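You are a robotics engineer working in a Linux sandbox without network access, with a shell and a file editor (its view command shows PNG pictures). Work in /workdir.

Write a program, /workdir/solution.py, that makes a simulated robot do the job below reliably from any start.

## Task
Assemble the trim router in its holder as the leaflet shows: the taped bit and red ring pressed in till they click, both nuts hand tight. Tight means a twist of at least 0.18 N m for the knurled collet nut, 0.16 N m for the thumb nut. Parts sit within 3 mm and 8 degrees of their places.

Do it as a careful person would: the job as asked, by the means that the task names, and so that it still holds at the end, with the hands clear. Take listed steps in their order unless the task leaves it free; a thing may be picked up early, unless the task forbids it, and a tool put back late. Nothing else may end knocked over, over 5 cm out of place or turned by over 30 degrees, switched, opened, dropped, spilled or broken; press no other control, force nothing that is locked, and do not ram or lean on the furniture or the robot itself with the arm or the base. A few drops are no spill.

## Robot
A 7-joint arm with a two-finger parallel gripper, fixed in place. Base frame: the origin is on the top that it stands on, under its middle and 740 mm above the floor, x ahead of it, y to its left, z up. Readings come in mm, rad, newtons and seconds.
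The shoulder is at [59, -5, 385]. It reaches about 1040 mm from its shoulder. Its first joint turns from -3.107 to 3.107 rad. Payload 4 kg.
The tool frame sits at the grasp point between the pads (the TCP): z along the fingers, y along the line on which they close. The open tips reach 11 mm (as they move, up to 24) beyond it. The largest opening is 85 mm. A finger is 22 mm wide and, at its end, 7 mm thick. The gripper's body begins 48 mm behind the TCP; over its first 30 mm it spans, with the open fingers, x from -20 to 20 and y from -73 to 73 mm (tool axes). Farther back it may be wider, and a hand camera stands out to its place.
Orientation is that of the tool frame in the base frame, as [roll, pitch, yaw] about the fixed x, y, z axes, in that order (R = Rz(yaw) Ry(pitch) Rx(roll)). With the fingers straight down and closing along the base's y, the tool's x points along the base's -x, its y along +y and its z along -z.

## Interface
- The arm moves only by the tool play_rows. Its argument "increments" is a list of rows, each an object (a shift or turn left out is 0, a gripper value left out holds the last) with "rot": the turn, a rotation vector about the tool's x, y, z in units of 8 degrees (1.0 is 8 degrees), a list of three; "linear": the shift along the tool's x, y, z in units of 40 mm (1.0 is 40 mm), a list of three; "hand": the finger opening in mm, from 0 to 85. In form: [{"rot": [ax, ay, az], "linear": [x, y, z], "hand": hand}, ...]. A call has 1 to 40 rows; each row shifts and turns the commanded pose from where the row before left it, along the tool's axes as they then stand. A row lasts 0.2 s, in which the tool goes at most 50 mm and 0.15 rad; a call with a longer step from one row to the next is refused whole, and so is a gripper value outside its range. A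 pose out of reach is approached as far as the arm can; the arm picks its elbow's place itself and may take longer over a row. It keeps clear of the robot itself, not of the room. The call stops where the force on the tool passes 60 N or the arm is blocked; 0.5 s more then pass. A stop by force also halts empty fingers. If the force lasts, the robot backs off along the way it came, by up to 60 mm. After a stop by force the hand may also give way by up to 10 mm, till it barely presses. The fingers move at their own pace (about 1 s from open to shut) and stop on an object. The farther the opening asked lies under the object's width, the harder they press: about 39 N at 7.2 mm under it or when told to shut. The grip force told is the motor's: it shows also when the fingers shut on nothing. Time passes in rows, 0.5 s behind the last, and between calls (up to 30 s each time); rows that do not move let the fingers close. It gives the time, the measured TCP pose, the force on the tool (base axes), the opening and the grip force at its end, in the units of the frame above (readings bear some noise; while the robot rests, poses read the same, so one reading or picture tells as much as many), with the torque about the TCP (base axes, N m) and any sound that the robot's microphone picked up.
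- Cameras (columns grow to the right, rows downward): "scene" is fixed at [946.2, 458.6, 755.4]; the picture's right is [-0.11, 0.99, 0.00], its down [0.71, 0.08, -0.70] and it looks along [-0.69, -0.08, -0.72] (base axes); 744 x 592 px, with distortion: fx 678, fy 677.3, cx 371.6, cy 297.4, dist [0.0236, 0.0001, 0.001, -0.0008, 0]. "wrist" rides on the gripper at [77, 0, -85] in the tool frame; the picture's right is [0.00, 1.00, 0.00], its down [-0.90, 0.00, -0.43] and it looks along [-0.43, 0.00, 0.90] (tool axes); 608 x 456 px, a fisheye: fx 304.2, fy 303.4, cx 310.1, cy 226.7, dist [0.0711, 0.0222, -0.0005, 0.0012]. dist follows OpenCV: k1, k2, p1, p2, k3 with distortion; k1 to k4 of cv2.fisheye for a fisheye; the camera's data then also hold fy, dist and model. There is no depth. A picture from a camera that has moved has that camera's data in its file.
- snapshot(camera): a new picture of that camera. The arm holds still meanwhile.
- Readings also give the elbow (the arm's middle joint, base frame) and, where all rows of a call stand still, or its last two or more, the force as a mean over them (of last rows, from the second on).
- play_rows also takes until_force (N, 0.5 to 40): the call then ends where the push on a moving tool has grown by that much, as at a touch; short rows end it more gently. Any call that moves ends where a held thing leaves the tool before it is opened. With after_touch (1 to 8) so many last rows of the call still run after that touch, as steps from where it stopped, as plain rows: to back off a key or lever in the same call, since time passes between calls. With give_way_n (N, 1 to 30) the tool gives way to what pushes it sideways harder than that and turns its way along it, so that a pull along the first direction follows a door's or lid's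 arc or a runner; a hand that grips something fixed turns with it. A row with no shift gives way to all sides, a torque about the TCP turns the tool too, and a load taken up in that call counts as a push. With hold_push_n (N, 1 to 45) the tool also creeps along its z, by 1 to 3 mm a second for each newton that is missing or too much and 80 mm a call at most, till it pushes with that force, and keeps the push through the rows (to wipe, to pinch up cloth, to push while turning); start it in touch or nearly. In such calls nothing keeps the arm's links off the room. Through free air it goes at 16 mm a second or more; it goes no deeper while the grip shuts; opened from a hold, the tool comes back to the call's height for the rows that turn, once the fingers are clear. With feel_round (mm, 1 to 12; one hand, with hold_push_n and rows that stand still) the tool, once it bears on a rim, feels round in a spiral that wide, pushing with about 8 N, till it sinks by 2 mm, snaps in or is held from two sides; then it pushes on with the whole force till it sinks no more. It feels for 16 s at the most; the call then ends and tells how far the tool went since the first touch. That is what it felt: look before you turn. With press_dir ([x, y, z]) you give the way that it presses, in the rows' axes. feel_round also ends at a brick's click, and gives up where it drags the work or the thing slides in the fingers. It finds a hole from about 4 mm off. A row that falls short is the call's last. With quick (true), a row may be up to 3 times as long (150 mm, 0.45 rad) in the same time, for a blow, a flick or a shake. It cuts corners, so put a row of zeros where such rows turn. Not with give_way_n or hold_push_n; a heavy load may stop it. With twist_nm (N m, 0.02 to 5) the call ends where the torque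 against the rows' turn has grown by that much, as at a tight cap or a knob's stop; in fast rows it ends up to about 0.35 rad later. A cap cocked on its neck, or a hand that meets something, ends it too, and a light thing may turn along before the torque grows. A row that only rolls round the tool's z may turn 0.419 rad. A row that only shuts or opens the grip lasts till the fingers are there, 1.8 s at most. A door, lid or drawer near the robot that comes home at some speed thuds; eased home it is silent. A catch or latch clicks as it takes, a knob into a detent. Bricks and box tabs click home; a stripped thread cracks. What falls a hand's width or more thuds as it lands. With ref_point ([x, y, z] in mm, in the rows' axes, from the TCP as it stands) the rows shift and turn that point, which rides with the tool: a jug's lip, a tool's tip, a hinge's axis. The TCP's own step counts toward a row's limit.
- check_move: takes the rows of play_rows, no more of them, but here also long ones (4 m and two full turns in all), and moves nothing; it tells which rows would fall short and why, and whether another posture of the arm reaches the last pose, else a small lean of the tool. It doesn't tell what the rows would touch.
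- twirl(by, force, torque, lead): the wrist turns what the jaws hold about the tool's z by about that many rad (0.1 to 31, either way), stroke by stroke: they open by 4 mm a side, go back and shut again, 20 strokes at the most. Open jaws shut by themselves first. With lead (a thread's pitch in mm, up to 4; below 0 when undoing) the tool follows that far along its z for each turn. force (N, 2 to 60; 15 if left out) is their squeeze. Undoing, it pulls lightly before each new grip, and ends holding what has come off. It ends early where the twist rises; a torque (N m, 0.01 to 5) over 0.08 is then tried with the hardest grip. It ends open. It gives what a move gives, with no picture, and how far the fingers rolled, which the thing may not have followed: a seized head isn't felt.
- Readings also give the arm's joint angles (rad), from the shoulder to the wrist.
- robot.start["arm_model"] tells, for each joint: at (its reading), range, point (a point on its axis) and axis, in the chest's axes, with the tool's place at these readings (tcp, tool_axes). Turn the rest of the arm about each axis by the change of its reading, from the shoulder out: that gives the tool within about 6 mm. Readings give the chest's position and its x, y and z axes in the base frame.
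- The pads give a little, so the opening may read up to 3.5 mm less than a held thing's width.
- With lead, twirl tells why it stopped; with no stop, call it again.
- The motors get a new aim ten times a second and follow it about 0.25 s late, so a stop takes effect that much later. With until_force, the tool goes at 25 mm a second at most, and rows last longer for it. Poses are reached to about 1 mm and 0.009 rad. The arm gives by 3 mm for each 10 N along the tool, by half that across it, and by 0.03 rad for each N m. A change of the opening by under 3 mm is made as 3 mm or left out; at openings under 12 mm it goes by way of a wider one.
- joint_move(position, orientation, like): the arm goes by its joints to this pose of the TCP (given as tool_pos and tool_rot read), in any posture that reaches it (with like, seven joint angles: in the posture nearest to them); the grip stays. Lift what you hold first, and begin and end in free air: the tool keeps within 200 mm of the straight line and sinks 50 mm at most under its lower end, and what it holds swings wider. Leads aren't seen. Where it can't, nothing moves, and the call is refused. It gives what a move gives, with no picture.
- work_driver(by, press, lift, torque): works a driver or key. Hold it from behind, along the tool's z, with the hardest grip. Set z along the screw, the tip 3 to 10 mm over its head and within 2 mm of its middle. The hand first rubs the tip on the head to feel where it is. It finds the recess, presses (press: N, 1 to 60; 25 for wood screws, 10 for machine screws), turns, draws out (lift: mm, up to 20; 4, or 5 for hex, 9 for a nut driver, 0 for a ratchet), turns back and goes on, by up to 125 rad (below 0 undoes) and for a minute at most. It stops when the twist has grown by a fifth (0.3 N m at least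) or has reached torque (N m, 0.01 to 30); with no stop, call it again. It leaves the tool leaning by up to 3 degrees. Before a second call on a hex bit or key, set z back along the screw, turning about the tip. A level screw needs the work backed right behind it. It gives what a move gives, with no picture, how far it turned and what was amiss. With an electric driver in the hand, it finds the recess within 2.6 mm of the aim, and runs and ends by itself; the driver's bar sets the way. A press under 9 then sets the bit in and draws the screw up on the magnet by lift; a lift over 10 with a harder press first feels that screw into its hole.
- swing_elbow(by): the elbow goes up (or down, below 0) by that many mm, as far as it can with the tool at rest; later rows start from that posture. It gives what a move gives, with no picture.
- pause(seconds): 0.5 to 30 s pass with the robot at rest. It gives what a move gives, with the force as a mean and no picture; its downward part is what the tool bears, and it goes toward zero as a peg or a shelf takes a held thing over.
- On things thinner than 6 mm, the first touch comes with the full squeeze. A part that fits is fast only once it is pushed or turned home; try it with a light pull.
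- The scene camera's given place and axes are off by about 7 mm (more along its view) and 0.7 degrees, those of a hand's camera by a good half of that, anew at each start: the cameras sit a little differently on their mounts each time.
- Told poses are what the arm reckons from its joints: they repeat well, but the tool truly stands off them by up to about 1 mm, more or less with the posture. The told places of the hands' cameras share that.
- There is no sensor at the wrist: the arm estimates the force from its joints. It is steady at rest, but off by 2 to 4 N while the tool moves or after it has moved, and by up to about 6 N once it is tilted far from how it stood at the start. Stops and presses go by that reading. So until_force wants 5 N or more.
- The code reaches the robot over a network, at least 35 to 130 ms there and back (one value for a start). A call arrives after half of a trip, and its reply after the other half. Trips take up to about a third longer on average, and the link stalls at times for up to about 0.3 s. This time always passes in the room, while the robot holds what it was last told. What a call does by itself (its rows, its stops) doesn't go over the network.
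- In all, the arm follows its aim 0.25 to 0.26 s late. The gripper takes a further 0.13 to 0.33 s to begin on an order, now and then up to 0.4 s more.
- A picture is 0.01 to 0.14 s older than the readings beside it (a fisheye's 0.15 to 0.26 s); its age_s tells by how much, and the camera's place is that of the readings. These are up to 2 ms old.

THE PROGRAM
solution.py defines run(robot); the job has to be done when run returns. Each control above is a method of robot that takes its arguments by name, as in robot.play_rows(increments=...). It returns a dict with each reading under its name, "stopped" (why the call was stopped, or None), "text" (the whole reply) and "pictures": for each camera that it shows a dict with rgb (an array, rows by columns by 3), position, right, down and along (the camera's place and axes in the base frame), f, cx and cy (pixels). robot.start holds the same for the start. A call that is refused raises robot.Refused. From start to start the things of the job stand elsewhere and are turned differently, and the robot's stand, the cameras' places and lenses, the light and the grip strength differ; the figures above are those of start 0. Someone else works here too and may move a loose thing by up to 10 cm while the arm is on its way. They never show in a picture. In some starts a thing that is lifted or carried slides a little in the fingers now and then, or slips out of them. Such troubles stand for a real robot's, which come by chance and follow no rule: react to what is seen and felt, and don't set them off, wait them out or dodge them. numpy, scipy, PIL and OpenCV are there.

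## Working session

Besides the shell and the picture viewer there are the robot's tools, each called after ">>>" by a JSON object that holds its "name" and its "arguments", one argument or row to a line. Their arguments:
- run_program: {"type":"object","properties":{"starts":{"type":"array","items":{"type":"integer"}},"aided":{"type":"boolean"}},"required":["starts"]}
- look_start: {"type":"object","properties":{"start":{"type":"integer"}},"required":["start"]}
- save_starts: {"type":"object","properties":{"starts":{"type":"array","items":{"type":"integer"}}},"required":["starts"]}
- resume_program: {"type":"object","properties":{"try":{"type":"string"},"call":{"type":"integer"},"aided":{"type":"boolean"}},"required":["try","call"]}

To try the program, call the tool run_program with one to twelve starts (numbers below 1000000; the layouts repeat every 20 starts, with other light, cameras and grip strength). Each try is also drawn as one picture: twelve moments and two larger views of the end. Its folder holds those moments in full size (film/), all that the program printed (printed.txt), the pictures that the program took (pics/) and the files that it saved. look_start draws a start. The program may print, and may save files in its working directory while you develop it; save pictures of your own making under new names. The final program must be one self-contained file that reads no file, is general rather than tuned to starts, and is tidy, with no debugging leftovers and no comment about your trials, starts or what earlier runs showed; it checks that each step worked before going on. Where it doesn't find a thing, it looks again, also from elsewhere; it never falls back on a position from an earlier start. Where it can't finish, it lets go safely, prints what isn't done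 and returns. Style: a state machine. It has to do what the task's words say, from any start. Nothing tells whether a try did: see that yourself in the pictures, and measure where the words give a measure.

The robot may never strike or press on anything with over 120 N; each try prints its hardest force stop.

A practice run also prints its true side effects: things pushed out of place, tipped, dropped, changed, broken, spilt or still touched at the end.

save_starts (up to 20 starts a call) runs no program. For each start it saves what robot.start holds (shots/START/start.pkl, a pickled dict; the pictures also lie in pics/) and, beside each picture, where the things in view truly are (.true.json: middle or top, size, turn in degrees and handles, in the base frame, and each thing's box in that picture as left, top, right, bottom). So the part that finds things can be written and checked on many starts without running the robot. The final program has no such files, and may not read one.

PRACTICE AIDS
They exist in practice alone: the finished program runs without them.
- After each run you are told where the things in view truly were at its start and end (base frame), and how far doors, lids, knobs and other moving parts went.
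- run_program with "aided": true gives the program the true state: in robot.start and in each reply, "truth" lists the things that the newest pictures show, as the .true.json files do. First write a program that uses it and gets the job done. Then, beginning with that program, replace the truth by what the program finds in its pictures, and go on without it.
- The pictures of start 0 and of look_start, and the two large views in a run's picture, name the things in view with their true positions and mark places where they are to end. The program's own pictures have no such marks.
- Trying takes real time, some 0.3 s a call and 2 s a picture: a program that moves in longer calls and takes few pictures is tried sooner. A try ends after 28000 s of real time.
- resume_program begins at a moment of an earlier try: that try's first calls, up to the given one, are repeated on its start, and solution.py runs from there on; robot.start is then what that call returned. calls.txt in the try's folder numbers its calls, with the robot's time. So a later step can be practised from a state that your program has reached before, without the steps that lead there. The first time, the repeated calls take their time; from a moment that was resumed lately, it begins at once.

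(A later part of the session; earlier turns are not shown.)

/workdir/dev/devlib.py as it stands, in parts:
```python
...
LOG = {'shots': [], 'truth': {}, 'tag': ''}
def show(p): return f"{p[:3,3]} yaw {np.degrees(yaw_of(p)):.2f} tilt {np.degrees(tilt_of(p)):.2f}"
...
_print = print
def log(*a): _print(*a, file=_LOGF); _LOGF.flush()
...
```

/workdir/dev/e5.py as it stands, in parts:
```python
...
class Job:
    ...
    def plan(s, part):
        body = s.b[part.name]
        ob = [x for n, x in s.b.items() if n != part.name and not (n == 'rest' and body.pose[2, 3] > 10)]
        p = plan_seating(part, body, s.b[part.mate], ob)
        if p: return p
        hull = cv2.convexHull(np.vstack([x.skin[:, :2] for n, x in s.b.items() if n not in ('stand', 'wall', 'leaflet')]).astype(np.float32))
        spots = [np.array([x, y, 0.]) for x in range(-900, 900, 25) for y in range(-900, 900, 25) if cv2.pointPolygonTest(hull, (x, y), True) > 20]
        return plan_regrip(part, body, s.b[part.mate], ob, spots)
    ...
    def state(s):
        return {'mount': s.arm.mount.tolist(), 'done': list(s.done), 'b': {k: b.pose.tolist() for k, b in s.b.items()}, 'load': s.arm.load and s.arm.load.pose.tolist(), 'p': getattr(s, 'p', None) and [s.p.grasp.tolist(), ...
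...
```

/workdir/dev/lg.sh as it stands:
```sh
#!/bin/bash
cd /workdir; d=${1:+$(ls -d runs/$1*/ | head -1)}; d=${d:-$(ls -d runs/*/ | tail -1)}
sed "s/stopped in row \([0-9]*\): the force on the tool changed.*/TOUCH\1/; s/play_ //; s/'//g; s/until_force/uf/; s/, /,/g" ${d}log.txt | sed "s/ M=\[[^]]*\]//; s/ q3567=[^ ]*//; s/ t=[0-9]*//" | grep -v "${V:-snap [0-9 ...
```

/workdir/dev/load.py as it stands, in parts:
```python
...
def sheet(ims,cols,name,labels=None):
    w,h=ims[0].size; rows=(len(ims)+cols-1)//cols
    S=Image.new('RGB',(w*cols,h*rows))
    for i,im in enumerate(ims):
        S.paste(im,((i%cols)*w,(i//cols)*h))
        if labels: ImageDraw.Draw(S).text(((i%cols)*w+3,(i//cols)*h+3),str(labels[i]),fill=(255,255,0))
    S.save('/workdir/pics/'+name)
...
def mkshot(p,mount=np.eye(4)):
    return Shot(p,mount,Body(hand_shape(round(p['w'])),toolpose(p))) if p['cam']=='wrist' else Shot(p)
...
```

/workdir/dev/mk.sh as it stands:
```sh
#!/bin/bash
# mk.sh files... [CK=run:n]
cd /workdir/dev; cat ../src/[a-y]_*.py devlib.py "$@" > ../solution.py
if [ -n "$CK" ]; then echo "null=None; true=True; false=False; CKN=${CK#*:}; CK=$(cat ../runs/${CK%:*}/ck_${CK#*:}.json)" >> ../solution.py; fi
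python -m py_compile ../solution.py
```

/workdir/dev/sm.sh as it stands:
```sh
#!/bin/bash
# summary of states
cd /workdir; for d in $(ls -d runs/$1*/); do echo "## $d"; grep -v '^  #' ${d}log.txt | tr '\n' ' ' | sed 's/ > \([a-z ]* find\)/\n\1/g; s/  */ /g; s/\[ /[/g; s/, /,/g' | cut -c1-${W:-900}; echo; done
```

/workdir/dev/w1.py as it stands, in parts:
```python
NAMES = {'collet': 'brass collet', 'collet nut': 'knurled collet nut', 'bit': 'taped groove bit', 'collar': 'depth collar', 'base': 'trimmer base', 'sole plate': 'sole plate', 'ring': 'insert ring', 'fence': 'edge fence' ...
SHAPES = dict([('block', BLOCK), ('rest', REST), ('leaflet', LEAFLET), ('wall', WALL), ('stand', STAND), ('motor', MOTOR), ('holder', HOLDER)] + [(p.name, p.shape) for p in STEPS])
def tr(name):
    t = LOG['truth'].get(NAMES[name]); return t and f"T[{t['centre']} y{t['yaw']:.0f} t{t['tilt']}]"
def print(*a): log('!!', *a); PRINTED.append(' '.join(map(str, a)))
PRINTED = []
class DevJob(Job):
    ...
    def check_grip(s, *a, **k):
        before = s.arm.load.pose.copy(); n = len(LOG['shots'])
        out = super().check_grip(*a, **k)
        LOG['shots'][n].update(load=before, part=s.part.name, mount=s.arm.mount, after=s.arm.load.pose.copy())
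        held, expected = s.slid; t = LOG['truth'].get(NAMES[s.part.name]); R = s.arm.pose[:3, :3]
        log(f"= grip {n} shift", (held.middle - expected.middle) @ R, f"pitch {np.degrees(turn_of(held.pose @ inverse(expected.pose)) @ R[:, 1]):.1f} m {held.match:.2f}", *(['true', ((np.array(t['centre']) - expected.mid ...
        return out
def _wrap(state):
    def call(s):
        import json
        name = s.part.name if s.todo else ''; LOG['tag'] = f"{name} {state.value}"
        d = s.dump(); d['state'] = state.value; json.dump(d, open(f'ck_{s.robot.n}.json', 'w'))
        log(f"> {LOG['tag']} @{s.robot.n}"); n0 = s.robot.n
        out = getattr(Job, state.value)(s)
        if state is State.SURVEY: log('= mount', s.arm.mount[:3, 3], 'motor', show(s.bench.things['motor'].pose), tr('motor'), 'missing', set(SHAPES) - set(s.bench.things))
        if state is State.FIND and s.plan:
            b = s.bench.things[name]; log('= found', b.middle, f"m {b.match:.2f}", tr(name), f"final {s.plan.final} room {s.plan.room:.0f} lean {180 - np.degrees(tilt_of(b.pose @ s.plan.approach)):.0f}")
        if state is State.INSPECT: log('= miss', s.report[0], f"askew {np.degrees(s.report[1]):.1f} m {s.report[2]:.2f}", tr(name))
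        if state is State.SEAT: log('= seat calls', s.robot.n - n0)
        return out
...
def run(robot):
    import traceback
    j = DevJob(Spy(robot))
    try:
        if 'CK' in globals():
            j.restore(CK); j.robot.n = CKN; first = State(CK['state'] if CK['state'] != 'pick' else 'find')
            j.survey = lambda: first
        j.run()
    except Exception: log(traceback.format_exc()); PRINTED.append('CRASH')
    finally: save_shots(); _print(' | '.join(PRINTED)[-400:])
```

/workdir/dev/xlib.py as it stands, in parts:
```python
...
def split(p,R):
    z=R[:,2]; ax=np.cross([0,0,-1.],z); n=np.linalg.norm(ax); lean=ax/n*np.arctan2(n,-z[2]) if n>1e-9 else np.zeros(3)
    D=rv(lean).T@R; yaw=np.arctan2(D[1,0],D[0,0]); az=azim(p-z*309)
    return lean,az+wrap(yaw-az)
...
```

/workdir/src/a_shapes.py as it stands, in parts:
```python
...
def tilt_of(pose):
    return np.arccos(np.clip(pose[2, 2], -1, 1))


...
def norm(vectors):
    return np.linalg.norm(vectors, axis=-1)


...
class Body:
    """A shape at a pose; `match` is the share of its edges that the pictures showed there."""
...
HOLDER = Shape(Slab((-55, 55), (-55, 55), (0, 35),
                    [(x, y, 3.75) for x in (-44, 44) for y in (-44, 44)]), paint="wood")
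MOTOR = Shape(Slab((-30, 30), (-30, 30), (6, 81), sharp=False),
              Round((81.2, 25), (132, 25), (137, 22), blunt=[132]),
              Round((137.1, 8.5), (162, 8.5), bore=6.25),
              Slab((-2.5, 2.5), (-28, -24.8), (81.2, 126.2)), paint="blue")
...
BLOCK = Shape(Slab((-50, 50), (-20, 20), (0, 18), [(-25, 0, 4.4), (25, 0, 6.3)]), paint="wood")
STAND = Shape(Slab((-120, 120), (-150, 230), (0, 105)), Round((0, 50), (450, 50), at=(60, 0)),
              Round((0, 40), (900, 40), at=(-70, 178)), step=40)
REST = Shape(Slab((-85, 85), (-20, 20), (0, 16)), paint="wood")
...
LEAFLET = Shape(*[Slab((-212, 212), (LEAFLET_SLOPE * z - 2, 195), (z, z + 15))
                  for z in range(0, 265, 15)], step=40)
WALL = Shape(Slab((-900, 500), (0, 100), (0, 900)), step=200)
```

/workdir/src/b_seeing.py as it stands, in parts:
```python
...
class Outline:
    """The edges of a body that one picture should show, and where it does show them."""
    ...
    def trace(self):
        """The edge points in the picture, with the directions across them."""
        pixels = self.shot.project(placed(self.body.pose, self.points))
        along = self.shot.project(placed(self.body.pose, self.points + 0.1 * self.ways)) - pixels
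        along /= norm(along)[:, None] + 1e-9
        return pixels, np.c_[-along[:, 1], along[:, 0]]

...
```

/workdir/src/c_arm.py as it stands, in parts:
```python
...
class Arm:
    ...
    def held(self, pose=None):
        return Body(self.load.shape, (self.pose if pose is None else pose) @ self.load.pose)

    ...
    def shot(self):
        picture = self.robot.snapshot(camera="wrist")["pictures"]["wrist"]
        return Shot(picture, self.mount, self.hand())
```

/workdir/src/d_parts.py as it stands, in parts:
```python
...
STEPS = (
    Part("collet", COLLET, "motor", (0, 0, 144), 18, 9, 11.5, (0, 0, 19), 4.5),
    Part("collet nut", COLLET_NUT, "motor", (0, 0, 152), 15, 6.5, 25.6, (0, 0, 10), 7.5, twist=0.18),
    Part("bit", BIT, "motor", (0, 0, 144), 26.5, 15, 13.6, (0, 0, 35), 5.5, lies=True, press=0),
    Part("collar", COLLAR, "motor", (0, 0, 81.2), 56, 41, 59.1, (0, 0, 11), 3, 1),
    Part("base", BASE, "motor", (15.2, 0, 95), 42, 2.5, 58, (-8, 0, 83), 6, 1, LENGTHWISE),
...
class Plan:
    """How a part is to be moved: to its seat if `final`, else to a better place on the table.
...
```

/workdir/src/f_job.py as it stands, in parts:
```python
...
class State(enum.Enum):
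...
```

>>> {"name": "run_program", "arguments": {
  "starts": [0],
  "aided": true
}}

```text
start 0: the program ran to its end; ended at 507 s after 230 calls; force stops 0; side effects: none; picture: runs/018_start0/film.png
truly, at the start (base frame, mm): brass collet middle [145.0, 387.0, 12.0], turned -104.0 degrees; depth collar middle [185.0, 333.0, 7.0], turned -114.0 degrees; trimmer base middle [412.0, 620.0, 59.0], turned 113.0 degrees; sole plate middle [519.0, 473.0, 19.0], turned 70.0 degrees; edge fence middle [196.0, 574.0, 7.0], turned 88.0 degrees; knurled collet nut middle [287.0, 345.0, 9.0], turned 101.0 degrees; taped groove bit middle [348.0, 398.0, 6.0], turned 99.0 degrees; insert ring middle [550.0, 557.0, 19.0], turned 70.0 degrees; thumb nut middle [389.0, 501.0, 8.0], turned -175.0 degrees; shank block middle [216.0, 251.0, 9.0], turned 45.0 degrees; trimmer motor middle [272.0, 463.0, 84.0], turned 45.0 degrees
truly, at the end (base frame, mm): depth collar middle [272.0, 463.0, 88.0], turned 47.0 degrees; trimmer base middle [283.0, 474.0, 154.0], turned 47.0 degrees; sole plate middle [471.0, 498.0, 3.0], turned 73.0 degrees; edge fence middle [196.0, 574.0, 7.0], turned 88.0 degrees; insert ring middle [553.0, 556.0, 19.0], turned 70.0 degrees; thumb nut middle [389.0, 501.0, 8.0], turned -175.0 degrees; ribbed rest middle [531.0, 500.0, 8.0], turned 70.0 degrees; trimmer motor middle [272.0, 463.0, 84.0], turned 47.0 degrees; shank block middle [216.0, 251.0, 9.0], turned 45.0 degrees
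s can't get at it | sole plate, find: the fingers can't get at it | sole plate, find: the fingers can't get at it | sole plate, find: the fingers can't get at it | sole plate, find: the fingers can't get at it | sole plate, find: the fingers can't get at it | sole plate, find: the fingers can't get at it | sole plate, find: the fingers can't get at it | Not done: sole plate, ring, fence, thumb nut
```

```bash
cd /workdir/dev && ./sm.sh 018
```

```text
## runs/018_start0/
> collet survey @0 = mount [0.83 2.5 8.68] motor [272.52 463.16 0. ] yaw 44.97 tilt 0.00 T[[272.0,463.0,84.0] y45 t0] missing set()
collet find @21 = found [145.17 386.56 11.66] m 0.85 T[[145.0,387.0,12.0] y-104 t0] final True room 15 lean 0 > collet pick @23 = grip 14 shift [-0.06 -0.24 0.08] pitch -1.5 m 0.80 true [0.8 -0.4 0.3] t 0 0 > collet carry @32 = grip 15 shift [0.61 -0.05 0.06] pitch -0.7 m 0.77 true [0.6 0.1 0.3] t 0 0 > collet seat @35 = grip 16 shift [0.8 0.05 0.09] pitch -0.9 m 0.89 true [0.2 0.3 0.1] t 0 0 = seat calls 6 > collet inspect @41 = miss [-0.41 0.48 -0.57] askew 1.3 m 0.79 T[[272.0,464.0,156.0] y-126 t0]
collet nut find @45 = found [287.13 345.35 9.16] m 0.98 T[[287.0,345.0,9.0] y101 t0] final True room 17 lean 0 > collet nut pick @47 = grip 21 shift [0.04 0.23 0.17] pitch -0.0 m 0.82 true [0.3 0.7 0.5] t 0 0 > collet nut carry @56 = grip 22 shift [0.47 0.14 0.07] pitch 0.3 m 0.67 true [0.2 -0.2 -0.2] t 0 0 > collet nut seat @59 = grip 23 shift [0.45 0.13 0.18] pitch 0.1 m 0.70 true [-0.1 -0.2 0.4] t 0 0 = seat calls 6 > collet nut inspect @65 = miss [0.01 0.02 3.25] askew 0.1 m 0.82 T[[273.0,463.0,164.0] y40 t0] > collet nut tighten @69 > collet nut inspect @78 = miss [-0.45 0.27 -0.6 ] askew 1.9 m 0.74 T[[272.0,463.0,161.0] y23 t0]
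bit find @82 = found [347.97 398.34 6.07] m 0.60 T[[348.0,398.0,6.0] y99 t84] final True room 21 lean 38 > bit pick @84 = grip 30 shift [0.07 -0.16 -0.02] pitch 0.2 m 0.62 true [0. -0.1 -1. ] t 84 84 > bit carry @93 = grip 31 shift [0.09 -0.17 -0.04] pitch 0.3 m 0.76 true [-0.3 -0.3 -0.6] t 1 0 > bit seat @96 = grip 32 shift [0.06 -0.15 -0.03] pitch 0.3 m 0.74 true [-0.1 -0.1 -0.8] t 1 0 = seat calls 6 > bit inspect @102 = miss [0.62 -0.31 11.87] askew 0.5 m 0.73 T[[272.0,464.0,178.0] y166 t1] > bit press @106 > bit inspect @119 = miss [0.62 -0.3 0.39] askew 0.1 m 0.76 T[[272.0,463.0,167.0] y165 t0]
collar find @123 = found [184.74 332.06 6.49] m 0.89 T[[185.0,333.0,7.0] y-114 t0] final True room 23 lean 0 > collar pick @125 = grip 39 shift [0.1 -0.36 0.02] pitch -0.1 m 0.76 true [-0.3 -0.3 0.1] t 0 0 > collar carry @134 = grip 40 shift [-0.08 0.11 -0.06] pitch -0.1 m 0.82 true [-0. -0.1 -0.3] t 0 0 > collar seat @137 = grip 41 shift [-0.09 -0.14 0.1 ] pitch 0.2 m 0.62 true [1. 0. 0.3] t 0 0 = seat calls 6 > collar inspect @143 = miss [-0.05 0.08 -0.42] askew 1.2 m 0.79 T[[272.0,463.0,88.0] y47 t0]
base find @148 = found [411.97 619.49 58.84] m 0.74 T[[412.0,620.0,59.0] y113 t0] final True room 30 lean 0 > base pick @150 = grip 46 shift [0.12 0.19 0.24] pitch -0.1 m 0.78 true [0.8 0.4 -0.8] t 0 0 > base carry @159 = grip 47 shift [0.23 0.05 -0.21] pitch -0.3 m 0.69 true [0.4 0.1 -0.1] t 0 0 > base seat @162 = grip 48 shift [0.32 0.03 0.32] pitch -0.1 m 0.75 true [-0.3 -0. -0.5] t 0 0 = seat calls 6 > base inspect @168 = miss [-0.24 -0.62 -0.3 ] askew 0.7 m 0.69 T[[283.0,474.0,154.0] y47 t0]
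sole plate find @172 = found [519.58 472.7 18.59] m 0.81 T[[519.0,473.0,19.0] y70 t0] final True room 30 lean 0 > sole plate pick @174 = grip 53 shift [0.02 -0.13 0.63] pitch -0.1 m 0.80 true [0.1 -0.1 -0.4] t 0 0 > sole plate carry @183 !! sole plate,carry: the move ended early (stopped in row 8: the held thing left the tool; the commanded pose is now the measured one) > sole plate recover @184
sole plate find @192 !! sole plate,find: the fingers can't get at it > sole plate recover @194
sole plate find @197 !! sole plate,find: the fingers can't get at it > sole plate recover @199
sole plate find @202 !! sole plate,find: the fingers can't get at it > sole plate recover @204
sole plate find @207 !! sole plate,find: the fingers can't get at it > sole plate recover @209
sole plate find @212 !! sole plate,find: the fingers can't get at it > sole plate recover @214
sole plate find @217 !! sole plate,find: the fingers can't get at it > sole plate recover @219
sole plate find @222 !! sole plate,find: the fingers can't get at it > sole plate recover @224
sole plate find @227 !! sole plate,find: the fingers can't get at it > sole plate finish @229 !! Not done: sole plate,ring,fence,thumb nut 
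```

```bash
cd /workdir/dev && V=xxx ./lg.sh 018 | grep -A3 'sole plate carry'; V=xxx ./lg.sh 018 | grep -B1 -A9 'collet nut tighten' | cut -c1-200;  V=xxx ./lg.sh 018 | grep -A13 'bit press' | cut -c1-150
python - <<'E'
s=open('w1.py').read()
s=s.replace("""        log(f"= grip {n} shift",""","""        if norm(held.middle - expected.middle) > 1.2 or held.match < 0.5 or (t and norm(np.array(t['centre']) - expected.middle) > 2): log(f"= grip {n} shift",""")
s=s.replace("""log('= found', b.middle, f"m {b.match:.2f}", tr(name), f"final {s.plan.final} room {s.plan.room:.0f} lean {180 - np.degrees(tilt_of(b.pose @ s.plan.approach)):.0f}")""","""t = LOG['truth'].get(NAMES[name]); e = norm(b.middle - t['centre']) if t else 0; log(f"m{b.match:.2f}" + f" ERR{e:.0f}" * int(e > 2) + f" r{s.plan.room:.0f}" * int(s.plan.room < 8) + f" l{180 - np.degrees(tilt_of(b.pose @ s.plan.approach)):.0f}" * (not s.plan.final))""")
s=s.replace("""log('= miss', s.report[0], f"askew {np.degrees(s.report[1]):.1f} m {s.report[2]:.2f}", tr(name))""","""log(f"({norm(s.report[0][:2]):.1f},z{s.report[0][2]:.1f},a{np.degrees(s.report[1]):.0f},m{s.report[2]:.2f})")""")
s=s.replace("""if state is State.SEAT: log('= seat calls', s.robot.n - n0)""","""if state is State.SEAT and s.robot.n - n0 > 6: log('CALLS', s.robot.n - n0)""")
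s=s.replace("""log('= mount', s.arm.mount[:3, 3], 'motor', show(s.bench.things['motor'].pose), tr('motor'), 'missing', set(SHAPES) - set(s.bench.things))""","""log('missing', set(SHAPES) - set(s.bench.things))""")
s=s.replace("""        out = getattr(Job, state.value)(s)
""","""        try: out = getattr(Job, state.value)(s)
        except Setback:
            if state is State.INSPECT: log(getattr(s, 'report', None))
            log(tr(name)); raise
""")
s=s.replace("_print(' | '.join(PRINTED)[-400:])","_print(PRINTED[-1])")
open('w1.py','w').write(s)
E
cat > sm.sh <<'E'
#!/bin/bash
cd /workdir; for d in $(ls -d runs/$1*/); do echo "## $d"; python - $d <<'P'
import sys,re
out='';last=None
for l in open(sys.argv[1]+'log.txt'):
    l=l.strip()
    if l.startswith('#'): continue
    if m:=re.match(r'> (.*) (\w+) @(\d+)',l):
        if m[1]!=last: out+=f" |{m[1].upper()}@{m[3]}"; last=m[1]
        if m[2] in('recover','set_down','nudge'): out+=f" {m[2]}@{m[3]}"
    else: out+=' '+re.sub(r'\s+',' ',l).replace('; the commanded pose is now the measured one','').replace('missing set()','').replace('[ ','[').replace(', ',',')
print(out[:int(__import__('os').environ.get('W',2200))])
P
done
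E
./mk.sh w1.py
```

```text
> sole plate carry @183
  #184 {n: 17} p=[476.7,480.4,270.8] F=[2.6,0.7,-1.7] w=47.2/0.0 stopped in row 8: the held thing left the tool; the commanded pose is now the measured one {heard: thud}
!! sole plate,carry: the move ended early (stopped in row 8: the held thing left the tool; the commanded pose is now the measured one)
> sole plate recover @184
= miss [0.01 0.02 3.25] askew 0.1 m 0.82 T[[273.0,463.0,164.0] y40 t0]
> collet nut tighten @69
  #70 {n: 26} p=[272.7,463.3,218.6] F=[0.6,3.1,-2.1] w=84.8/0.1  
  #71 {n: 1,hand: 39.6} p=[272.7,463.3,218.6] F=[0.5,3.0,-2.1] w=39.9/0.1  
  #72 {n: 2} p=[272.3,462.5,200.5] F=[0.9,2.5,-0.4] w=39.9/0.0  
  #73 {uf: 6.0,n: 6} p=[273.0,462.9,181.6] F=[0.4,2.5,-1.1] w=39.9/0.1  
  #74 twirl {by: 12,force: 15,torque: 0.33999999999999997,lead: 1.0} p=[272.5,463.2,179.7] F=[0.0,2.1,-2.1] w=38.4/0.2  {fingers rolled: 12.008,strokes: 5}
  #75 twirl {by: 12,force: 15,torque: 0.33999999999999997,lead: 1.0} p=[272.5,462.9,178.4] F=[2.7,1.7,-3.9] w=38.0/0.1 the twist at the wrist rose to the torque asked for {fingers rolled: 7.086,stroke
  #76 twirl {by: 12,force: 15,torque: 0.33999999999999997,lead: 1.0} p=[272.2,463.0,178.2] F=[1.8,2.8,-2.1] w=37.6/0.0 the twist at the wrist rose to the torque asked for {fingers rolled: 0.035,stroke
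  #77 {n: 2} p=[272.6,462.7,219.1] F=[0.6,2.0,-1.9] w=37.6/0.1  
  #78 {n: 1,hand: 85.0} p=[272.5,462.6,218.7] F=[0.6,2.0,-1.9] w=85.3/0.1  
> bit press @106
  #107 {n: 21} p=[272.6,462.6,247.9] F=[1.6,3.7,-1.0] w=85.3/0.1  
  #108 {n: 1,hand: 0.0} p=[272.7,462.6,247.9] F=[1.6,3.8,-1.0] w=0.0/25.0  
  #109 {n: 2} p=[272.7,462.6,230.2] F=[1.6,2.3,-0.8] w=0.0/25.6  
  #110 {uf: 6.0,n: 13} p=[273.3,463.3,219.6] F=[2.2,2.3,0.3] w=0.0/25.4 TOUCH8
  #111 {n: 2} p=[273.2,463.1,219.3] F=[2.2,2.1,3.3] w=0.0/24.7  
  #112 {n: 2} p=[273.5,464.0,218.9] F=[1.3,2.6,6.2] w=0.0/25.0  
  #113 {n: 2} p=[273.6,463.9,218.5] F=[0.5,1.6,9.7] w=0.0/25.2  
  #114 {n: 2} p=[273.6,463.9,218.1] F=[-0.5,0.4,11.1] w=0.0/25.3  
  #115 {n: 2} p=[273.7,463.8,217.7] F=[-0.9,-0.7,14.7] w=0.0/25.3  
  #116 {n: 2} p=[273.4,463.3,213.4] F=[1.8,0.8,12.3] w=0.0/25.3  {heard: snap}
  #117 {n: 4} p=[273.3,462.7,224.7] F=[1.9,2.6,-1.1] w=0.0/24.9  
  #118 {n: 2} p=[273.2,462.7,227.1] F=[1.9,2.5,-2.5] w=0.0/25.5  
  #119 {n: 1,hand: 85.0} p=[273.2,462.7,227.1] F=[2.0,2.5,-2.5] w=85.3/0.0  
```

>>> {"name": "run_program", "arguments": {
  "starts": [2,3,6,9,12,14],
  "aided": true
}}

```text
start 2: the program ran to its end; ended at 249 s after 82 calls; force stops 0; side effects: none; picture: runs/019_start2/film.png
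truly, at the start (base frame, mm): brass collet middle [484.0, -267.0, 12.0], turned -44.0 degrees; depth collar middle [376.0, -191.0, 7.0], turned 35.0 degrees; trimmer base middle [589.0, -494.0, 59.0], turned 161.0 degrees; sole plate middle [402.0, -458.0, 19.0], turned -42.0 degrees; edge fence middle [562.0, -229.0, 7.0], turned 59.0 degrees; knurled collet nut middle [253.0, -386.0, 9.0], turned 97.0 degrees; taped groove bit middle [324.0, -263.0, 6.0], turned -58.0 degrees; insert ring middle [469.0, -518.0, 19.0], turned -42.0 degrees; thumb nut middle [335.0, -370.0, 8.0], turned -164.0 degrees; trimmer motor middle [428.0, -308.0, 84.0], turned -45.0 degrees; shank block middle [216.0, -251.0, 9.0], turned -45.0 degrees; leaflet middle [385.0, 70.0, 133.0], turned -45.0 degrees
truly, at the end (base frame, mm): brass collet middle [484.0, -267.0, 12.0], turned -44.0 degrees; depth collar middle [376.0, -191.0, 7.0], turned 35.0 degrees; trimmer base middle [589.0, -494.0, 59.0], turned 161.0 degrees; sole plate middle [402.0, -458.0, 19.0], turned -42.0 degrees; edge fence middle [562.0, -229.0, 7.0], turned 59.0 degrees; knurled collet nut middle [253.0, -386.0, 9.0], turned 97.0 degrees; taped groove bit middle [324.0, -263.0, 6.0], turned -58.0 degrees; insert ring middle [469.0, -518.0, 19.0], turned -42.0 degrees; thumb nut middle [335.0, -370.0, 8.0], turned -164.0 degrees; trimmer motor middle [428.0, -308.0, 84.0], turned -45.0 degrees; ribbed rest middle [424.0, -478.0, 8.0], turned -42.0 degrees; shank block middle [216.0, -251.0, 9.0], turned -45.0 degrees; leaflet middle [385.0, 70.0, 133.0], turned -45.0 degrees
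Not done: collet, collet nut, bit, collar, base, sole plate, ring, fence, thumb nut

start 3: the program ran to its end; ended at 199 s after 106 calls; force stops 0; side effects: none; picture: runs/019_start3/film.png
truly, at the start (base frame, mm): brass collet middle [315.0, 200.0, 12.0], turned 0.0 degrees; depth collar middle [257.0, 350.0, 7.0], turned 98.0 degrees; trimmer base middle [432.0, 359.0, 59.0], turned -62.0 degrees; sole plate middle [574.0, 520.0, 19.0], turned 20.0 degrees; edge fence middle [430.0, 710.0, 7.0], turned -59.0 degrees; knurled collet nut middle [241.0, 512.0, 9.0], turned -42.0 degrees; taped groove bit middle [453.0, 454.0, 6.0], turned -163.0 degrees; insert ring middle [658.0, 551.0, 19.0], turned 20.0 degrees; thumb nut middle [476.0, 561.0, 8.0], turned -42.0 degrees; shank block middle [286.0, 251.0, 9.0], turned 45.0 degrees; trimmer motor middle [343.0, 463.0, 84.0], turned 45.0 degrees
truly, at the end (base frame, mm): brass collet middle [343.0, 464.0, 156.0], turned 83.0 degrees; depth collar middle [257.0, 350.0, 7.0], turned 98.0 degrees; trimmer base middle [432.0, 359.0, 59.0], turned -62.0 degrees; sole plate middle [574.0, 520.0, 19.0], turned 20.0 degrees; edge fence middle [430.0, 710.0, 7.0], turned -59.0 degrees; knurled collet nut middle [241.0, 512.0, 9.0], turned -42.0 degrees; taped groove bit middle [453.0, 454.0, 6.0], turned -163.0 degrees; insert ring middle [658.0, 551.0, 19.0], turned 20.0 degrees; thumb nut middle [476.0, 561.0, 8.0], turned -42.0 degrees; trimmer motor middle [343.0, 463.0, 84.0], turned 45.0 degrees; shank block middle [286.0, 251.0, 9.0], turned 45.0 degrees; leaflet middle [-61.0, 401.0, 133.0], turned 45.0 degrees; ribbed rest middle [602.0, 530.0, 8.0], turned 20.0 degrees
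Not done: collet nut, bit, collar, base, sole plate, ring, fence, thumb nut

start 6: the program ran to its end; ended at 372 s after 162 calls; force stops 0; side effects: none; picture: runs/019_start6/film.png
truly, at the start (base frame, mm): brass collet middle [640.0, 49.0, 12.0], turned -33.0 degrees; depth collar middle [528.0, -59.0, 7.0], turned -164.0 degrees; trimmer base middle [638.0, 225.0, 59.0], turned 104.0 degrees; sole plate middle [749.0, -88.0, 19.0], turned -5.0 degrees; edge fence middle [892.0, 33.0, 7.0], turned 141.0 degrees; knurled collet nut middle [418.0, 110.0, 9.0], turned 95.0 degrees; taped groove bit middle [378.0, 55.0, 6.0], turned -113.0 degrees; insert ring middle [839.0, -96.0, 19.0], turned -5.0 degrees; thumb nut middle [693.0, -16.0, 8.0], turned -163.0 degrees; leaflet middle [281.0, 318.0, 133.0], turned -4.0 degrees
truly, at the end (base frame, mm): brass collet middle [571.0, 85.0, 155.0], turned -111.0 degrees; depth collar middle [528.0, -59.0, 7.0], turned -164.0 degrees; trimmer base middle [638.0, 225.0, 59.0], turned 104.0 degrees; sole plate middle [749.0, -88.0, 19.0], turned -5.0 degrees; edge fence middle [892.0, 33.0, 7.0], turned 141.0 degrees; knurled collet nut middle [570.0, 85.0, 161.0], turned 76.0 degrees; taped groove bit middle [378.0, 55.0, 6.0], turned -113.0 degrees; insert ring middle [839.0, -96.0, 19.0], turned -5.0 degrees; thumb nut middle [693.0, -16.0, 8.0], turned -163.0 degrees; shank block middle [380.0, -25.0, 9.0], turned 0.0 degrees; trimmer motor middle [570.0, 85.0, 84.0], turned 1.0 degrees; leaflet middle [281.0, 318.0, 133.0], turned -4.0 degrees; ribbed rest middle [779.0, -91.0, 8.0], turned -5.0 degrees
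Not done: bit, collar, base, sole plate, ring, fence, thumb nut

start 9: the program ran to its end; ended at 192 s after 97 calls; force stops 0; side effects: none; picture: runs/019_start9/film.png
truly, at the start (base frame, mm): brass collet middle [199.0, 189.0, 12.0], turned 113.0 degrees; depth collar middle [448.0, 331.0, 7.0], turned -40.0 degrees; trimmer base middle [238.0, 546.0, 59.0], turned -11.0 degrees; sole plate middle [428.0, 430.0, 19.0], turned 48.0 degrees; edge fence middle [424.0, 703.0, 7.0], turned -93.0 degrees; knurled collet nut middle [113.0, 346.0, 9.0], turned -133.0 degrees; taped groove bit middle [192.0, 337.0, 6.0], turned -72.0 degrees; insert ring middle [488.0, 497.0, 19.0], turned 48.0 degrees; thumb nut middle [526.0, 374.0, 8.0], turned -1.0 degrees; trimmer motor middle [272.0, 392.0, 84.0], turned 45.0 degrees; shank block middle [172.0, 199.0, 9.0], turned 61.0 degrees; ribbed rest middle [448.0, 453.0, 8.0], turned 48.0 degrees; leaflet middle [-98.0, 367.0, 133.0], turned 45.0 degrees
truly, at the end (base frame, mm): brass collet middle [197.0, 468.0, 12.0], turned -7.0 degrees; depth collar middle [448.0, 331.0, 7.0], turned -40.0 degrees; trimmer base middle [238.0, 546.0, 59.0], turned -11.0 degrees; sole plate middle [428.0, 430.0, 19.0], turned 48.0 degrees; edge fence middle [424.0, 703.0, 7.0], turned -93.0 degrees; knurled collet nut middle [113.0, 346.0, 9.0], turned -133.0 degrees; taped groove bit middle [192.0, 337.0, 6.0], turned -72.0 degrees; insert ring middle [488.0, 497.0, 19.0], turned 48.0 degrees; thumb nut middle [526.0, 374.0, 8.0], turned -1.0 degrees; trimmer motor middle [272.0, 392.0, 84.0], turned 45.0 degrees; ribbed rest middle [448.0, 453.0, 8.0], turned 48.0 degrees; shank block middle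 [172.0, 199.0, 9.0], turned 61.0 degrees; leaflet middle [-98.0, 367.0, 133.0], turned 45.0 degrees
Not done: collet, collet nut, bit, collar, base, sole plate, ring, fence, thumb nut

start 12: the program ran to its end; ended at 809 s after 394 calls; force stops 0; side effects: none; picture: runs/019_start12/film.png
truly, at the start (base frame, mm): brass collet middle [634.0, 203.0, 12.0], turned -135.0 degrees; depth collar middle [500.0, 157.0, 7.0], turned 35.0 degrees; trimmer base middle [708.0, 169.0, 59.0], turned -108.0 degrees; sole plate middle [733.0, -20.0, 19.0], turned 19.0 degrees; edge fence middle [711.0, 266.0, 7.0], turned 95.0 degrees; knurled collet nut middle [785.0, 120.0, 9.0], turned -170.0 degrees; taped groove bit middle [370.0, 188.0, 6.0], turned -120.0 degrees; insert ring middle [819.0, 8.0, 19.0], turned 19.0 degrees; thumb nut middle [578.0, 264.0, 8.0], turned -106.0 degrees; leaflet middle [288.0, 363.0, 133.0], turned -2.0 degrees
truly, at the end (base frame, mm): depth collar middle [620.0, 135.0, 88.0], turned 1.0 degrees; trimmer base middle [635.0, 136.0, 154.0], turned 2.0 degrees; sole plate middle [635.0, 136.0, 184.0], turned 2.0 degrees; edge fence middle [673.0, 138.0, 194.0], turned -178.0 degrees; taped groove bit middle [620.0, 135.0, 167.0], turned 150.0 degrees; insert ring middle [620.0, 135.0, 184.0], turned 34.0 degrees; thumb nut middle [577.0, 264.0, 8.0], turned -105.0 degrees
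Not done: thumb nut

start 14: the program ran to its end; ended at 677 s after 358 calls; force stops 0; side effects: trim thumb is still touched; picture: runs/019_start14/film.png
truly, at the start (base frame, mm): brass collet middle [568.0, 425.0, 12.0], turned -81.0 degrees; depth collar middle [196.0, 299.0, 7.0], turned 58.0 degrees; trimmer base middle [195.0, 643.0, 59.0], turned 17.0 degrees; sole plate middle [499.0, 502.0, 19.0], turned 23.0 degrees; edge fence middle [534.0, 718.0, 7.0], turned 135.0 degrees; knurled collet nut middle [436.0, 276.0, 9.0], turned -119.0 degrees; taped groove bit middle [413.0, 352.0, 6.0], turned -41.0 degrees; insert ring middle [581.0, 538.0, 19.0], turned 23.0 degrees; thumb nut middle [333.0, 580.0, 8.0], turned -169.0 degrees; trimmer motor middle [343.0, 463.0, 84.0], turned 45.0 degrees; leaflet middle [-29.0, 350.0, 133.0], turned 31.0 degrees; shank block middle [286.0, 251.0, 9.0], turned 45.0 degrees
truly, at the end (base frame, mm): depth collar middle [342.0, 463.0, 88.0], turned 47.0 degrees; trimmer base middle [353.0, 474.0, 154.0], turned 46.0 degrees; sole plate middle [353.0, 474.0, 184.0], turned 46.0 degrees; edge fence middle [380.0, 502.0, 194.0], turned -134.0 degrees; taped groove bit middle [343.0, 463.0, 167.0], turned -104.0 degrees; insert ring middle [343.0, 463.0, 184.0], turned 130.0 degrees; thumb nut middle [333.0, 580.0, 103.0], turned -168.0 degrees; trimmer motor middle [343.0, 463.0, 84.0], turned 47.0 degrees; ribbed rest middle [526.0, 514.0, 8.0], turned 23.0 degrees; shank block middle [286.0, 251.0, 9.0], turned 45.0 degrees; leaflet middle [-29.0, 350.0, 133.0], turned 31.0 degrees
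Not done: thumb nut
```

```bash
cd /workdir/dev && ./sm.sh 019
```

```text
## runs/019_start12/
 |COLLET@0  m0.89 r2 l38 T[[634.0,203.0,12.0] y-135 t0] !! collet,pick: it has moved recover@27 m0.89 r2 l32 T[[635.0,202.0,12.0] y-141 t12] !! collet,pick: the fingers missed it recover@39 m0.94 r2 l20 set_down@53 m0.95 (0.3,z-0.4,a1,m0.84) |COLLET NUT@84 m0.96 r6 l10 set_down@95 T[[771.0,42.0,9.0] y171 t0] !! collet nut,set_down: the move ended early (stopped in row 7: the held thing left the tool) recover@96 m0.94 = grip 36 shift [-1.07 0.03 -0.35] pitch -0.1 m 0.54 true [-0.4 -0.8 -1.8] t 0 0 (0.1,z3.7,a0,m0.80) (0.1,z-0.6,a1,m0.78) |BIT@141 m0.55 l0 set_down@152 m0.68 (1.2,z13.2,a0,m0.76) (0.9,z1.4,a1,m0.69) |COLLAR@199 m0.80 (0.2,z-0.6,a0,m0.83) |BASE@224 m0.84 (1.0,z-0.5,a1,m0.79) |SOLE PLATE@248 m0.84 (0.5,z0.6,a2,m0.73) |RING@272 m0.91 l10 set_down@283 m0.92 (0.6,z1.3,a2,m0.90) (0.5,z-0.0,a2,m0.86) |FENCE@330 m0.87 (0.6,z0.2,a0,m0.87) |THUMB NUT@354 m0.79 T[[577.0,264.0,8.0] y-105 t0] !! thumb nut,pick: the move ended early (stopped in row 3: the held thing left the tool) recover@364 T[[577.0,264.0,8.0] y-105 t0] !! thumb nut,find: there is no clear way recover@372 T[[577.0,264.0,8.0] y-105 t0] !! thumb nut,find: there is no clear way recover@375 T[[577.0,264.0,8.0] y-105 t0] !! thumb nut,find: there is no clear way recover@378 T[[577.0,264.0,8.0] y-105 t0] !! thumb nut,find: there is no clear way recover@381 T[[577.0,264.0,8.0] y-105 t0] !! thumb nut,find: there is no clear way recover@384 T[[577.0,264.0,8.0] y-105 t0] !! thumb nut,find: there is no clear way recover@387 T[[577.0,264.0,8.0] y-105 t0] !! thumb nut,find: there is no clear way recover@390 T[[577.0,264.0,8.0] y-105 t0] !! thumb nut,find: there is no clear way !! Not done: thumb nut
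## runs/019_start14/
 |COLLET@0  m0.85 = grip 14 shift [-0.13 0.2 0.06] pitch -1.2 m 0.48 true [0.2 0.3 0.4] t 0 0 (0.2,z-0.7,a1,m0.59) |COLLET NUT@46 m0.92 T[[487.0,335.0,9.0] y-114 t0] !! collet nut,pick: it has moved recover@50 T[[487.0,335.0,9.0] y-114 t0] !! collet nut,find: it was not in its place recover@61 m0.93 = grip 27 shift [-0.11 0.44 0.17] pitch 0.3 m 0.49 true [-0.6 -0.1 -0.2] t 0 0 = grip 28 shift [0.24 0.21 0.15] pitch -0.0 m 0.42 true [-0.2 0.5 0.6] t 0 0 = grip 29 shift [0. 0.12 0.16] pitch 0.0 m 0.41 true [-0.1 -0.6 0.2] t 0 0 (0.3,z3.1,a0,m0.77) (0.0,z-0.6,a0,m0.72) |BIT@101 m0.51 l0 set_down@112 m0.51 (0.4,z11.8,a1,m0.56) (1.1,z0.8,a1,m0.64) |COLLAR@159 m0.67 (0.3,z0.5,a1,m0.75) |BASE@183 m0.62 (1.1,z-0.2,a0,m0.68) |SOLE PLATE@207 T[[499.0,502.0,19.0] y23 t0] !! sole plate,find: it was not in its place recover@215 m0.75 (0.2,z-0.1,a1,m0.65) |RING@242 m0.81 l10 set_down@253 m0.90 (0.9,z1.7,a2,m0.87) (0.9,z1.1,a1,m0.86) |FENCE@304 m0.85 l32 set_down@315 m0.85 (0.5,z-0.2,a1,m0.76) |THUMB NUT@346 m0.75 l10 = grip 98 shift [0.17 0.2 0.01] pitch 0.2 m 0.47 true [0.1 -0.7 -0.4] t 0 0 set_down@357 T[[333.0,580.0,43.0] y-168 t0] !! thumb nut,set_down: there is no clear way recover@357 T[[333.0,580.0,43.0] y-168 t0] !! thumb nut,recover: still holding recover@357 T[[333.0,580.0,43.0] y-168 t0] !! thumb nut,recover: still holding recover@357 T[[333.0,580.0,43.0] y-168 t0] !! thumb nut,recover: still holding recover@357 T[[333.0,580.0,43.0] y-168 t0] !! thumb nut,recover: still holding recover@357 T[[333.0,580.0,43.0] y-168 t0] !! thumb nut,recover: still holding recover@357 T[[333.0,580.0,43.0] y-168 t0] !! thumb nut,recover: still holding recover@357 T[[333.0,580.0,43.0] y-168 t0] !! thumb nut,recover: still holding recover@357 T[[333.0,580.0,43.0] y-168 t0]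 !! thumb nut,recover: still holding !! Not done: thumb nut
## runs/019_start2/
 |COLLET@0  m0.82 r6 l10 T[[484.0,-267.0,12.0] y-44 t0] !! collet,pick: it has moved recover@25 m0.75 r6 l10 T[[484.0,-267.0,12.0] y-44 t0] !! collet,pick: it has moved recover@32 m0.83 r6 l10 T[[484.0,-267.0,12.0] y-44 t0] !! collet,pick: it has moved recover@39 m0.78 r6 l10 T[[484.0,-267.0,12.0] y-44 t0] !! collet,pick: it has moved recover@46 m0.76 r6 l10 T[[484.0,-267.0,12.0] y-44 t0] !! collet,pick: it has moved recover@53 m0.80 r6 l10 T[[484.0,-267.0,12.0] y-44 t0] !! collet,pick: it has moved recover@60 m0.81 r7 l10 T[[484.0,-267.0,12.0] y-44 t0] !! collet,pick: it has moved recover@67 m0.75 r6 l10 T[[484.0,-267.0,12.0] y-44 t0] !! collet,pick: it has moved recover@74 m0.82 r6 l10 T[[484.0,-267.0,12.0] y-44 t0] !! collet,pick: it has moved !! Not done: collet,collet nut,bit,collar,base,sole plate,ring,fence,thumb nut
## runs/019_start3/
 |COLLET@0  m0.86 (0.5,z-0.4,a1,m0.74) |COLLET NUT@45 m0.93 T[[241.0,512.0,9.0] y-42 t0] !! collet nut,pick: it has moved recover@49 m0.95 T[[241.0,512.0,9.0] y-42 t0] !! collet nut,pick: it has moved recover@56 m0.92 T[[241.0,512.0,9.0] y-42 t0] !! collet nut,pick: it has moved recover@63 m0.97 T[[241.0,512.0,9.0] y-42 t0] !! collet nut,pick: it has moved recover@70 m0.95 T[[241.0,512.0,9.0] y-42 t0] !! collet nut,pick: it has moved recover@77 m0.94 T[[241.0,512.0,9.0] y-42 t0] !! collet nut,pick: it has moved recover@84 m0.94 T[[241.0,512.0,9.0] y-42 t0] !! collet nut,pick: it has moved recover@91 m0.93 T[[241.0,512.0,9.0] y-42 t0] !! collet nut,pick: it has moved recover@98 m0.94 T[[241.0,512.0,9.0] y-42 t0] !! collet nut,pick: it has moved !! Not done: collet nut,bit,collar,base,sole plate,ring,fence,thumb nut
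## runs/019_start6/
 |COLLET@0  m0.79 r4 l10 set_down@33 m0.93 = grip 18 shift [0.31 0.27 0.08] pitch -1.2 m 0.98 true [0.2 -0.3 2.8] t 0 0 = grip 19 shift [1.62 0.13 0.01] pitch 1.1 m 0.46 true [0.4 -0.4 3.2] t 0 0 = grip 20 shift [1.78 0.02 0.01] pitch 1.3 m 0.50 true [0.9 -0.3 3.2] t 0 0 (0.9,z-0.2,a1,m0.88) |COLLET NUT@64 m0.98 (0.2,z3.5,a2,m0.74) (0.1,z-0.2,a1,m0.80) |BIT@101 m0.60 l0 T[[378.0,55.0,6.0] y-113 t84] !! bit,pick: it has moved recover@105 m0.60 l0 T[[378.0,55.0,6.0] y-113 t84] !! bit,pick: it has moved recover@112 m0.65 l0 T[[378.0,55.0,6.0] y-113 t84] !! bit,pick: it has moved recover@119 m0.64 l0 T[[378.0,55.0,6.0] y-113 t84] !! bit,pick: it has moved recover@126 m0.65 l0 T[[378.0,55.0,6.0] y-113 t84] !! bit,pick: it has moved recover@133 m0.61 l0 T[[378.0,55.0,6.0] y-113 t84] !! bit,pick: it has moved recover@140 m0.66 l0 T[[378.0,55.0,6.0] y-113 t84] !! bit,pick: it has moved recover@147 m0.65 l0 T[[378.0,55.0,6.0] y-113 t84] !! bit,pick: it has moved recover@154 m0.65 l0 T[[378.0,55.0,6.0] y-113 t84] !! bit,pick: it has moved !! Not done: bit,collar,base,sole plate,ring,fence,thumb nut
## runs/019_start9/
 |COLLET@0  m0.71 r3 l20 = grip 14 shift [-0.46 0.01 0.03] pitch -0.7 m 0.46 true [0.1 -0.2 -0.1] t 0 0 set_down@32 T[[197.0,468.0,12.0] y-7 t0] !! collet,find: there is no clear way recover@40 m0.82 T[[197.0,468.0,12.0] y-7 t0] !! collet,pick: it has moved recover@47 m0.81 T[[197.0,468.0,12.0] y-7 t0] !! collet,pick: it has moved recover@54 m0.86 T[[197.0,468.0,12.0] y-7 t0] !! collet,pick: it has moved recover@61 m0.81 T[[197.0,468.0,12.0] y-7 t0] !! collet,pick: it has moved recover@68 m0.82 T[[197.0,468.0,12.0] y-7 t0] !! collet,pick: it has moved recover@75 m0.80 T[[197.0,468.0,12.0] y-7 t0] !! collet,pick: it has moved recover@82 m0.81 T[[197.0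,468.0,12.0] y-7 t0] !! collet,pick: it has moved recover@89 m0.81 T[[197.0,468.0,12.0] y-7 t0] !! collet,pick: it has moved !! Not done: collet,collet nut,bit,collar,base,sole plate,ring,fence,thumb nut
```

```bash
cd /workdir/dev && cat >> load.py <<'E'
SHAPES = dict([('block', BLOCK), ('rest', REST), ('leaflet', LEAFLET), ('wall', WALL), ('stand', STAND), ('motor', MOTOR), ('holder', HOLDER)] + [(p.name, p.shape) for p in STEPS])
PART={p.name:p for p in STEPS}
def state(run,n):
    f=max((f for f in glob.glob(f'/workdir/runs/{run}/ck_*.json') if int(f.split('_')[-1][:-5])<=n),key=lambda f:int(f.split('_')[-1][:-5]))
    d=json.load(open(f)); d['mount']=np.array(d['mount']); d['b']={k:Body(SHAPES[k],np.array(p)) for k,p in d['b'].items()}; d['spots']=[np.array(x) for x in d['spots']]
    if d['p']: d['p']=Plan(*[np.array(x) if isinstance(x,list) else x for x in d['p']])
    return d
def at_call(run,n):
    return [p for p in shots_of(run+'/../'+run) if p['n']<=n][-1]
def shots_of(run):
    S=pickle.load(open(glob.glob(f'/workdir/runs/{run}*/shots.pkl')[0] if '/' not in run else f'/workdir/runs/{run}/shots.pkl','rb'))
    for p in S: p['rgb']=cv2.imdecode(p['rgb'],1)
    return S
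def whole(shot,bodies=()):
    im=Image.fromarray((255*(shot.picture['rgb']/255.)**.8).astype(np.uint8)); d=ImageDraw.Draw(im)
    for b in bodies:
        for u in Outline(shot,b,[]).trace()[0]: d.point(tuple(u),fill=(0,255,0))
    return im
E
cat > v1.py <<'E'
exec(open('load.py').read())
ims=[]
for run,n,name in (('019_start2',25,'collet'),('019_start3',49,'collet nut'),('019_start6',105,'bit'),('019_start9',47,'collet'),('019_start12',27,'collet'),('019_start14',209,'sole plate')):
    d=state(run,n); p=at_call(run,n); sh=mkshot(p,d['mount']); b=d['b'][name]
    o=Outline(sh,b,[x for k,x in d['b'].items() if k!=name]); print(run,p['n'],len(o.points),len(Outline(sh,b).points),p['tool_pos'],p['w'])
    ims.append(whole(sh,[b]))
sheet(ims,3,'tmp.png')
E
python v1.py; V=xxx ./lg.sh 019_start12 | sed -n '/collet pick @2/,/collet set_down/p' | cut -c1-140 | head -40
```

```text
019_start2 25 0 77 [490.0, -261.4, 71.1] 85.3
019_start3 49 0 128 [241.0, 513.0, 62.9] 85.0
019_start6 105 0 88 [382.1, 64.8, 60.2] 85.2
019_start9 47 0 76 [195.4, 467.3, 69.3] 85.1
019_start12 27 0 84 [630.1, 219.9, 71.3] 85.2
019_start14 209 369 369 [477.1, 562.8, 103.6] 85.3
> collet pick @25
  #26 {n: 35} p=[630.1,219.9,71.3] F=[-1.3,-0.8,-0.2] w=85.2/0.1  
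  #27 snap 13 collet pick
T[[634.0,203.0,12.0] y-135 t0]
!! collet,pick: it has moved
> collet recover @27
  #28 {n: 1,hand: 85.0} p=[630.0,219.9,71.5] F=[-1.5,-0.6,-0.3] w=85.2/0.0  
  #29 {n: 2} p=[629.3,220.2,109.5] F=[-1.4,0.6,-1.8] w=85.2/0.1  
  #30 {n: 1,hand: 85.0} p=[629.0,220.2,108.9] F=[-1.3,0.7,-1.9] w=85.2/0.0  
> collet find @30
  #31 {n: 31} p=[570.3,214.6,103.3] F=[-0.8,-0.4,-1.7] w=85.2/0.0  
  #32 snap 14 collet find
m0.89 r2 l32
> collet pick @32
  #33 {n: 21} p=[630.3,218.2,71.4] F=[-1.6,1.0,0.3] w=85.2/0.1  
  #34 snap 15 collet pick
  #35 {n: 1,hand: 18.5} p=[630.4,218.2,71.6] F=[-1.8,1.1,0.2] w=18.8/0.1  
  #36 {n: 2} p=[630.5,217.9,54.0] F=[-2.3,-0.5,0.5] w=18.8/0.0  
  #37 {uf: 6.0,n: 4} p=[630.4,218.2,44.7] F=[-3.1,0.4,-0.7] w=18.8/0.1  
  #38 {uf: 6.0,n: 2} p=[630.5,218.3,41.4] F=[-2.5,-0.3,-0.5] w=18.8/0.0  
  #39 {n: 1,hand: 2.5} p=[631.0,218.9,43.7] F=[-2.2,1.8,2.4] w=0.0/27.1  
T[[635.0,202.0,12.0] y-141 t12]
!! collet,pick: the fingers missed it
> collet recover @39
  #40 {n: 1,hand: 18.5} p=[630.3,217.9,41.2] F=[-0.3,0.0,-0.1] w=18.8/0.0  
  #41 {n: 3} p=[630.0,218.2,89.8] F=[-2.0,-0.8,-0.1] w=18.8/0.1  
  #42 {n: 1,hand: 85.0} p=[630.0,218.5,90.0] F=[-1.9,-1.0,-0.3] w=85.2/0.1  
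> collet find @42
  #43 {n: 14} p=[613.4,264.7,104.1] F=[-2.1,-1.3,-0.9] w=85.2/0.1  
  #44 snap 16 collet find
m0.94 r2 l20
> collet pick @44
  #45 {n: 11} p=[630.5,214.8,72.0] F=[-2.6,-0.4,-0.6] w=85.2/0.1  
  #46 snap 17 collet pick
  #47 {n: 1,hand: 25.5} p=[630.5,214.8,71.9] F=[-2.7,-0.6,-0.6] w=26.0/0.1  
  #48 {n: 2} p=[629.9,215.0,54.5] F=[-0.6,-0.8,0.3] w=26.0/0.0  
  #49 {uf: 6.0,n: 4} p=[630.4,215.6,44.1] F=[-3.3,-1.3,0.3] w=26.0/0.0  
  #50 {uf: 6.0,n: 2} p=[630.2,215.1,41.8] F=[-1.9,0.3,1.4] w=26.0/0.0  
  #51 {n: 1,hand: 2.5} p=[630.2,215.1,41.8] F=[-1.9,0.3,1.3] w=11.6/31.3  
  #52 {n: 3} p=[630.9,215.0,76.9] F=[-0.8,0.0,-0.1] w=11.6/30.8  
```

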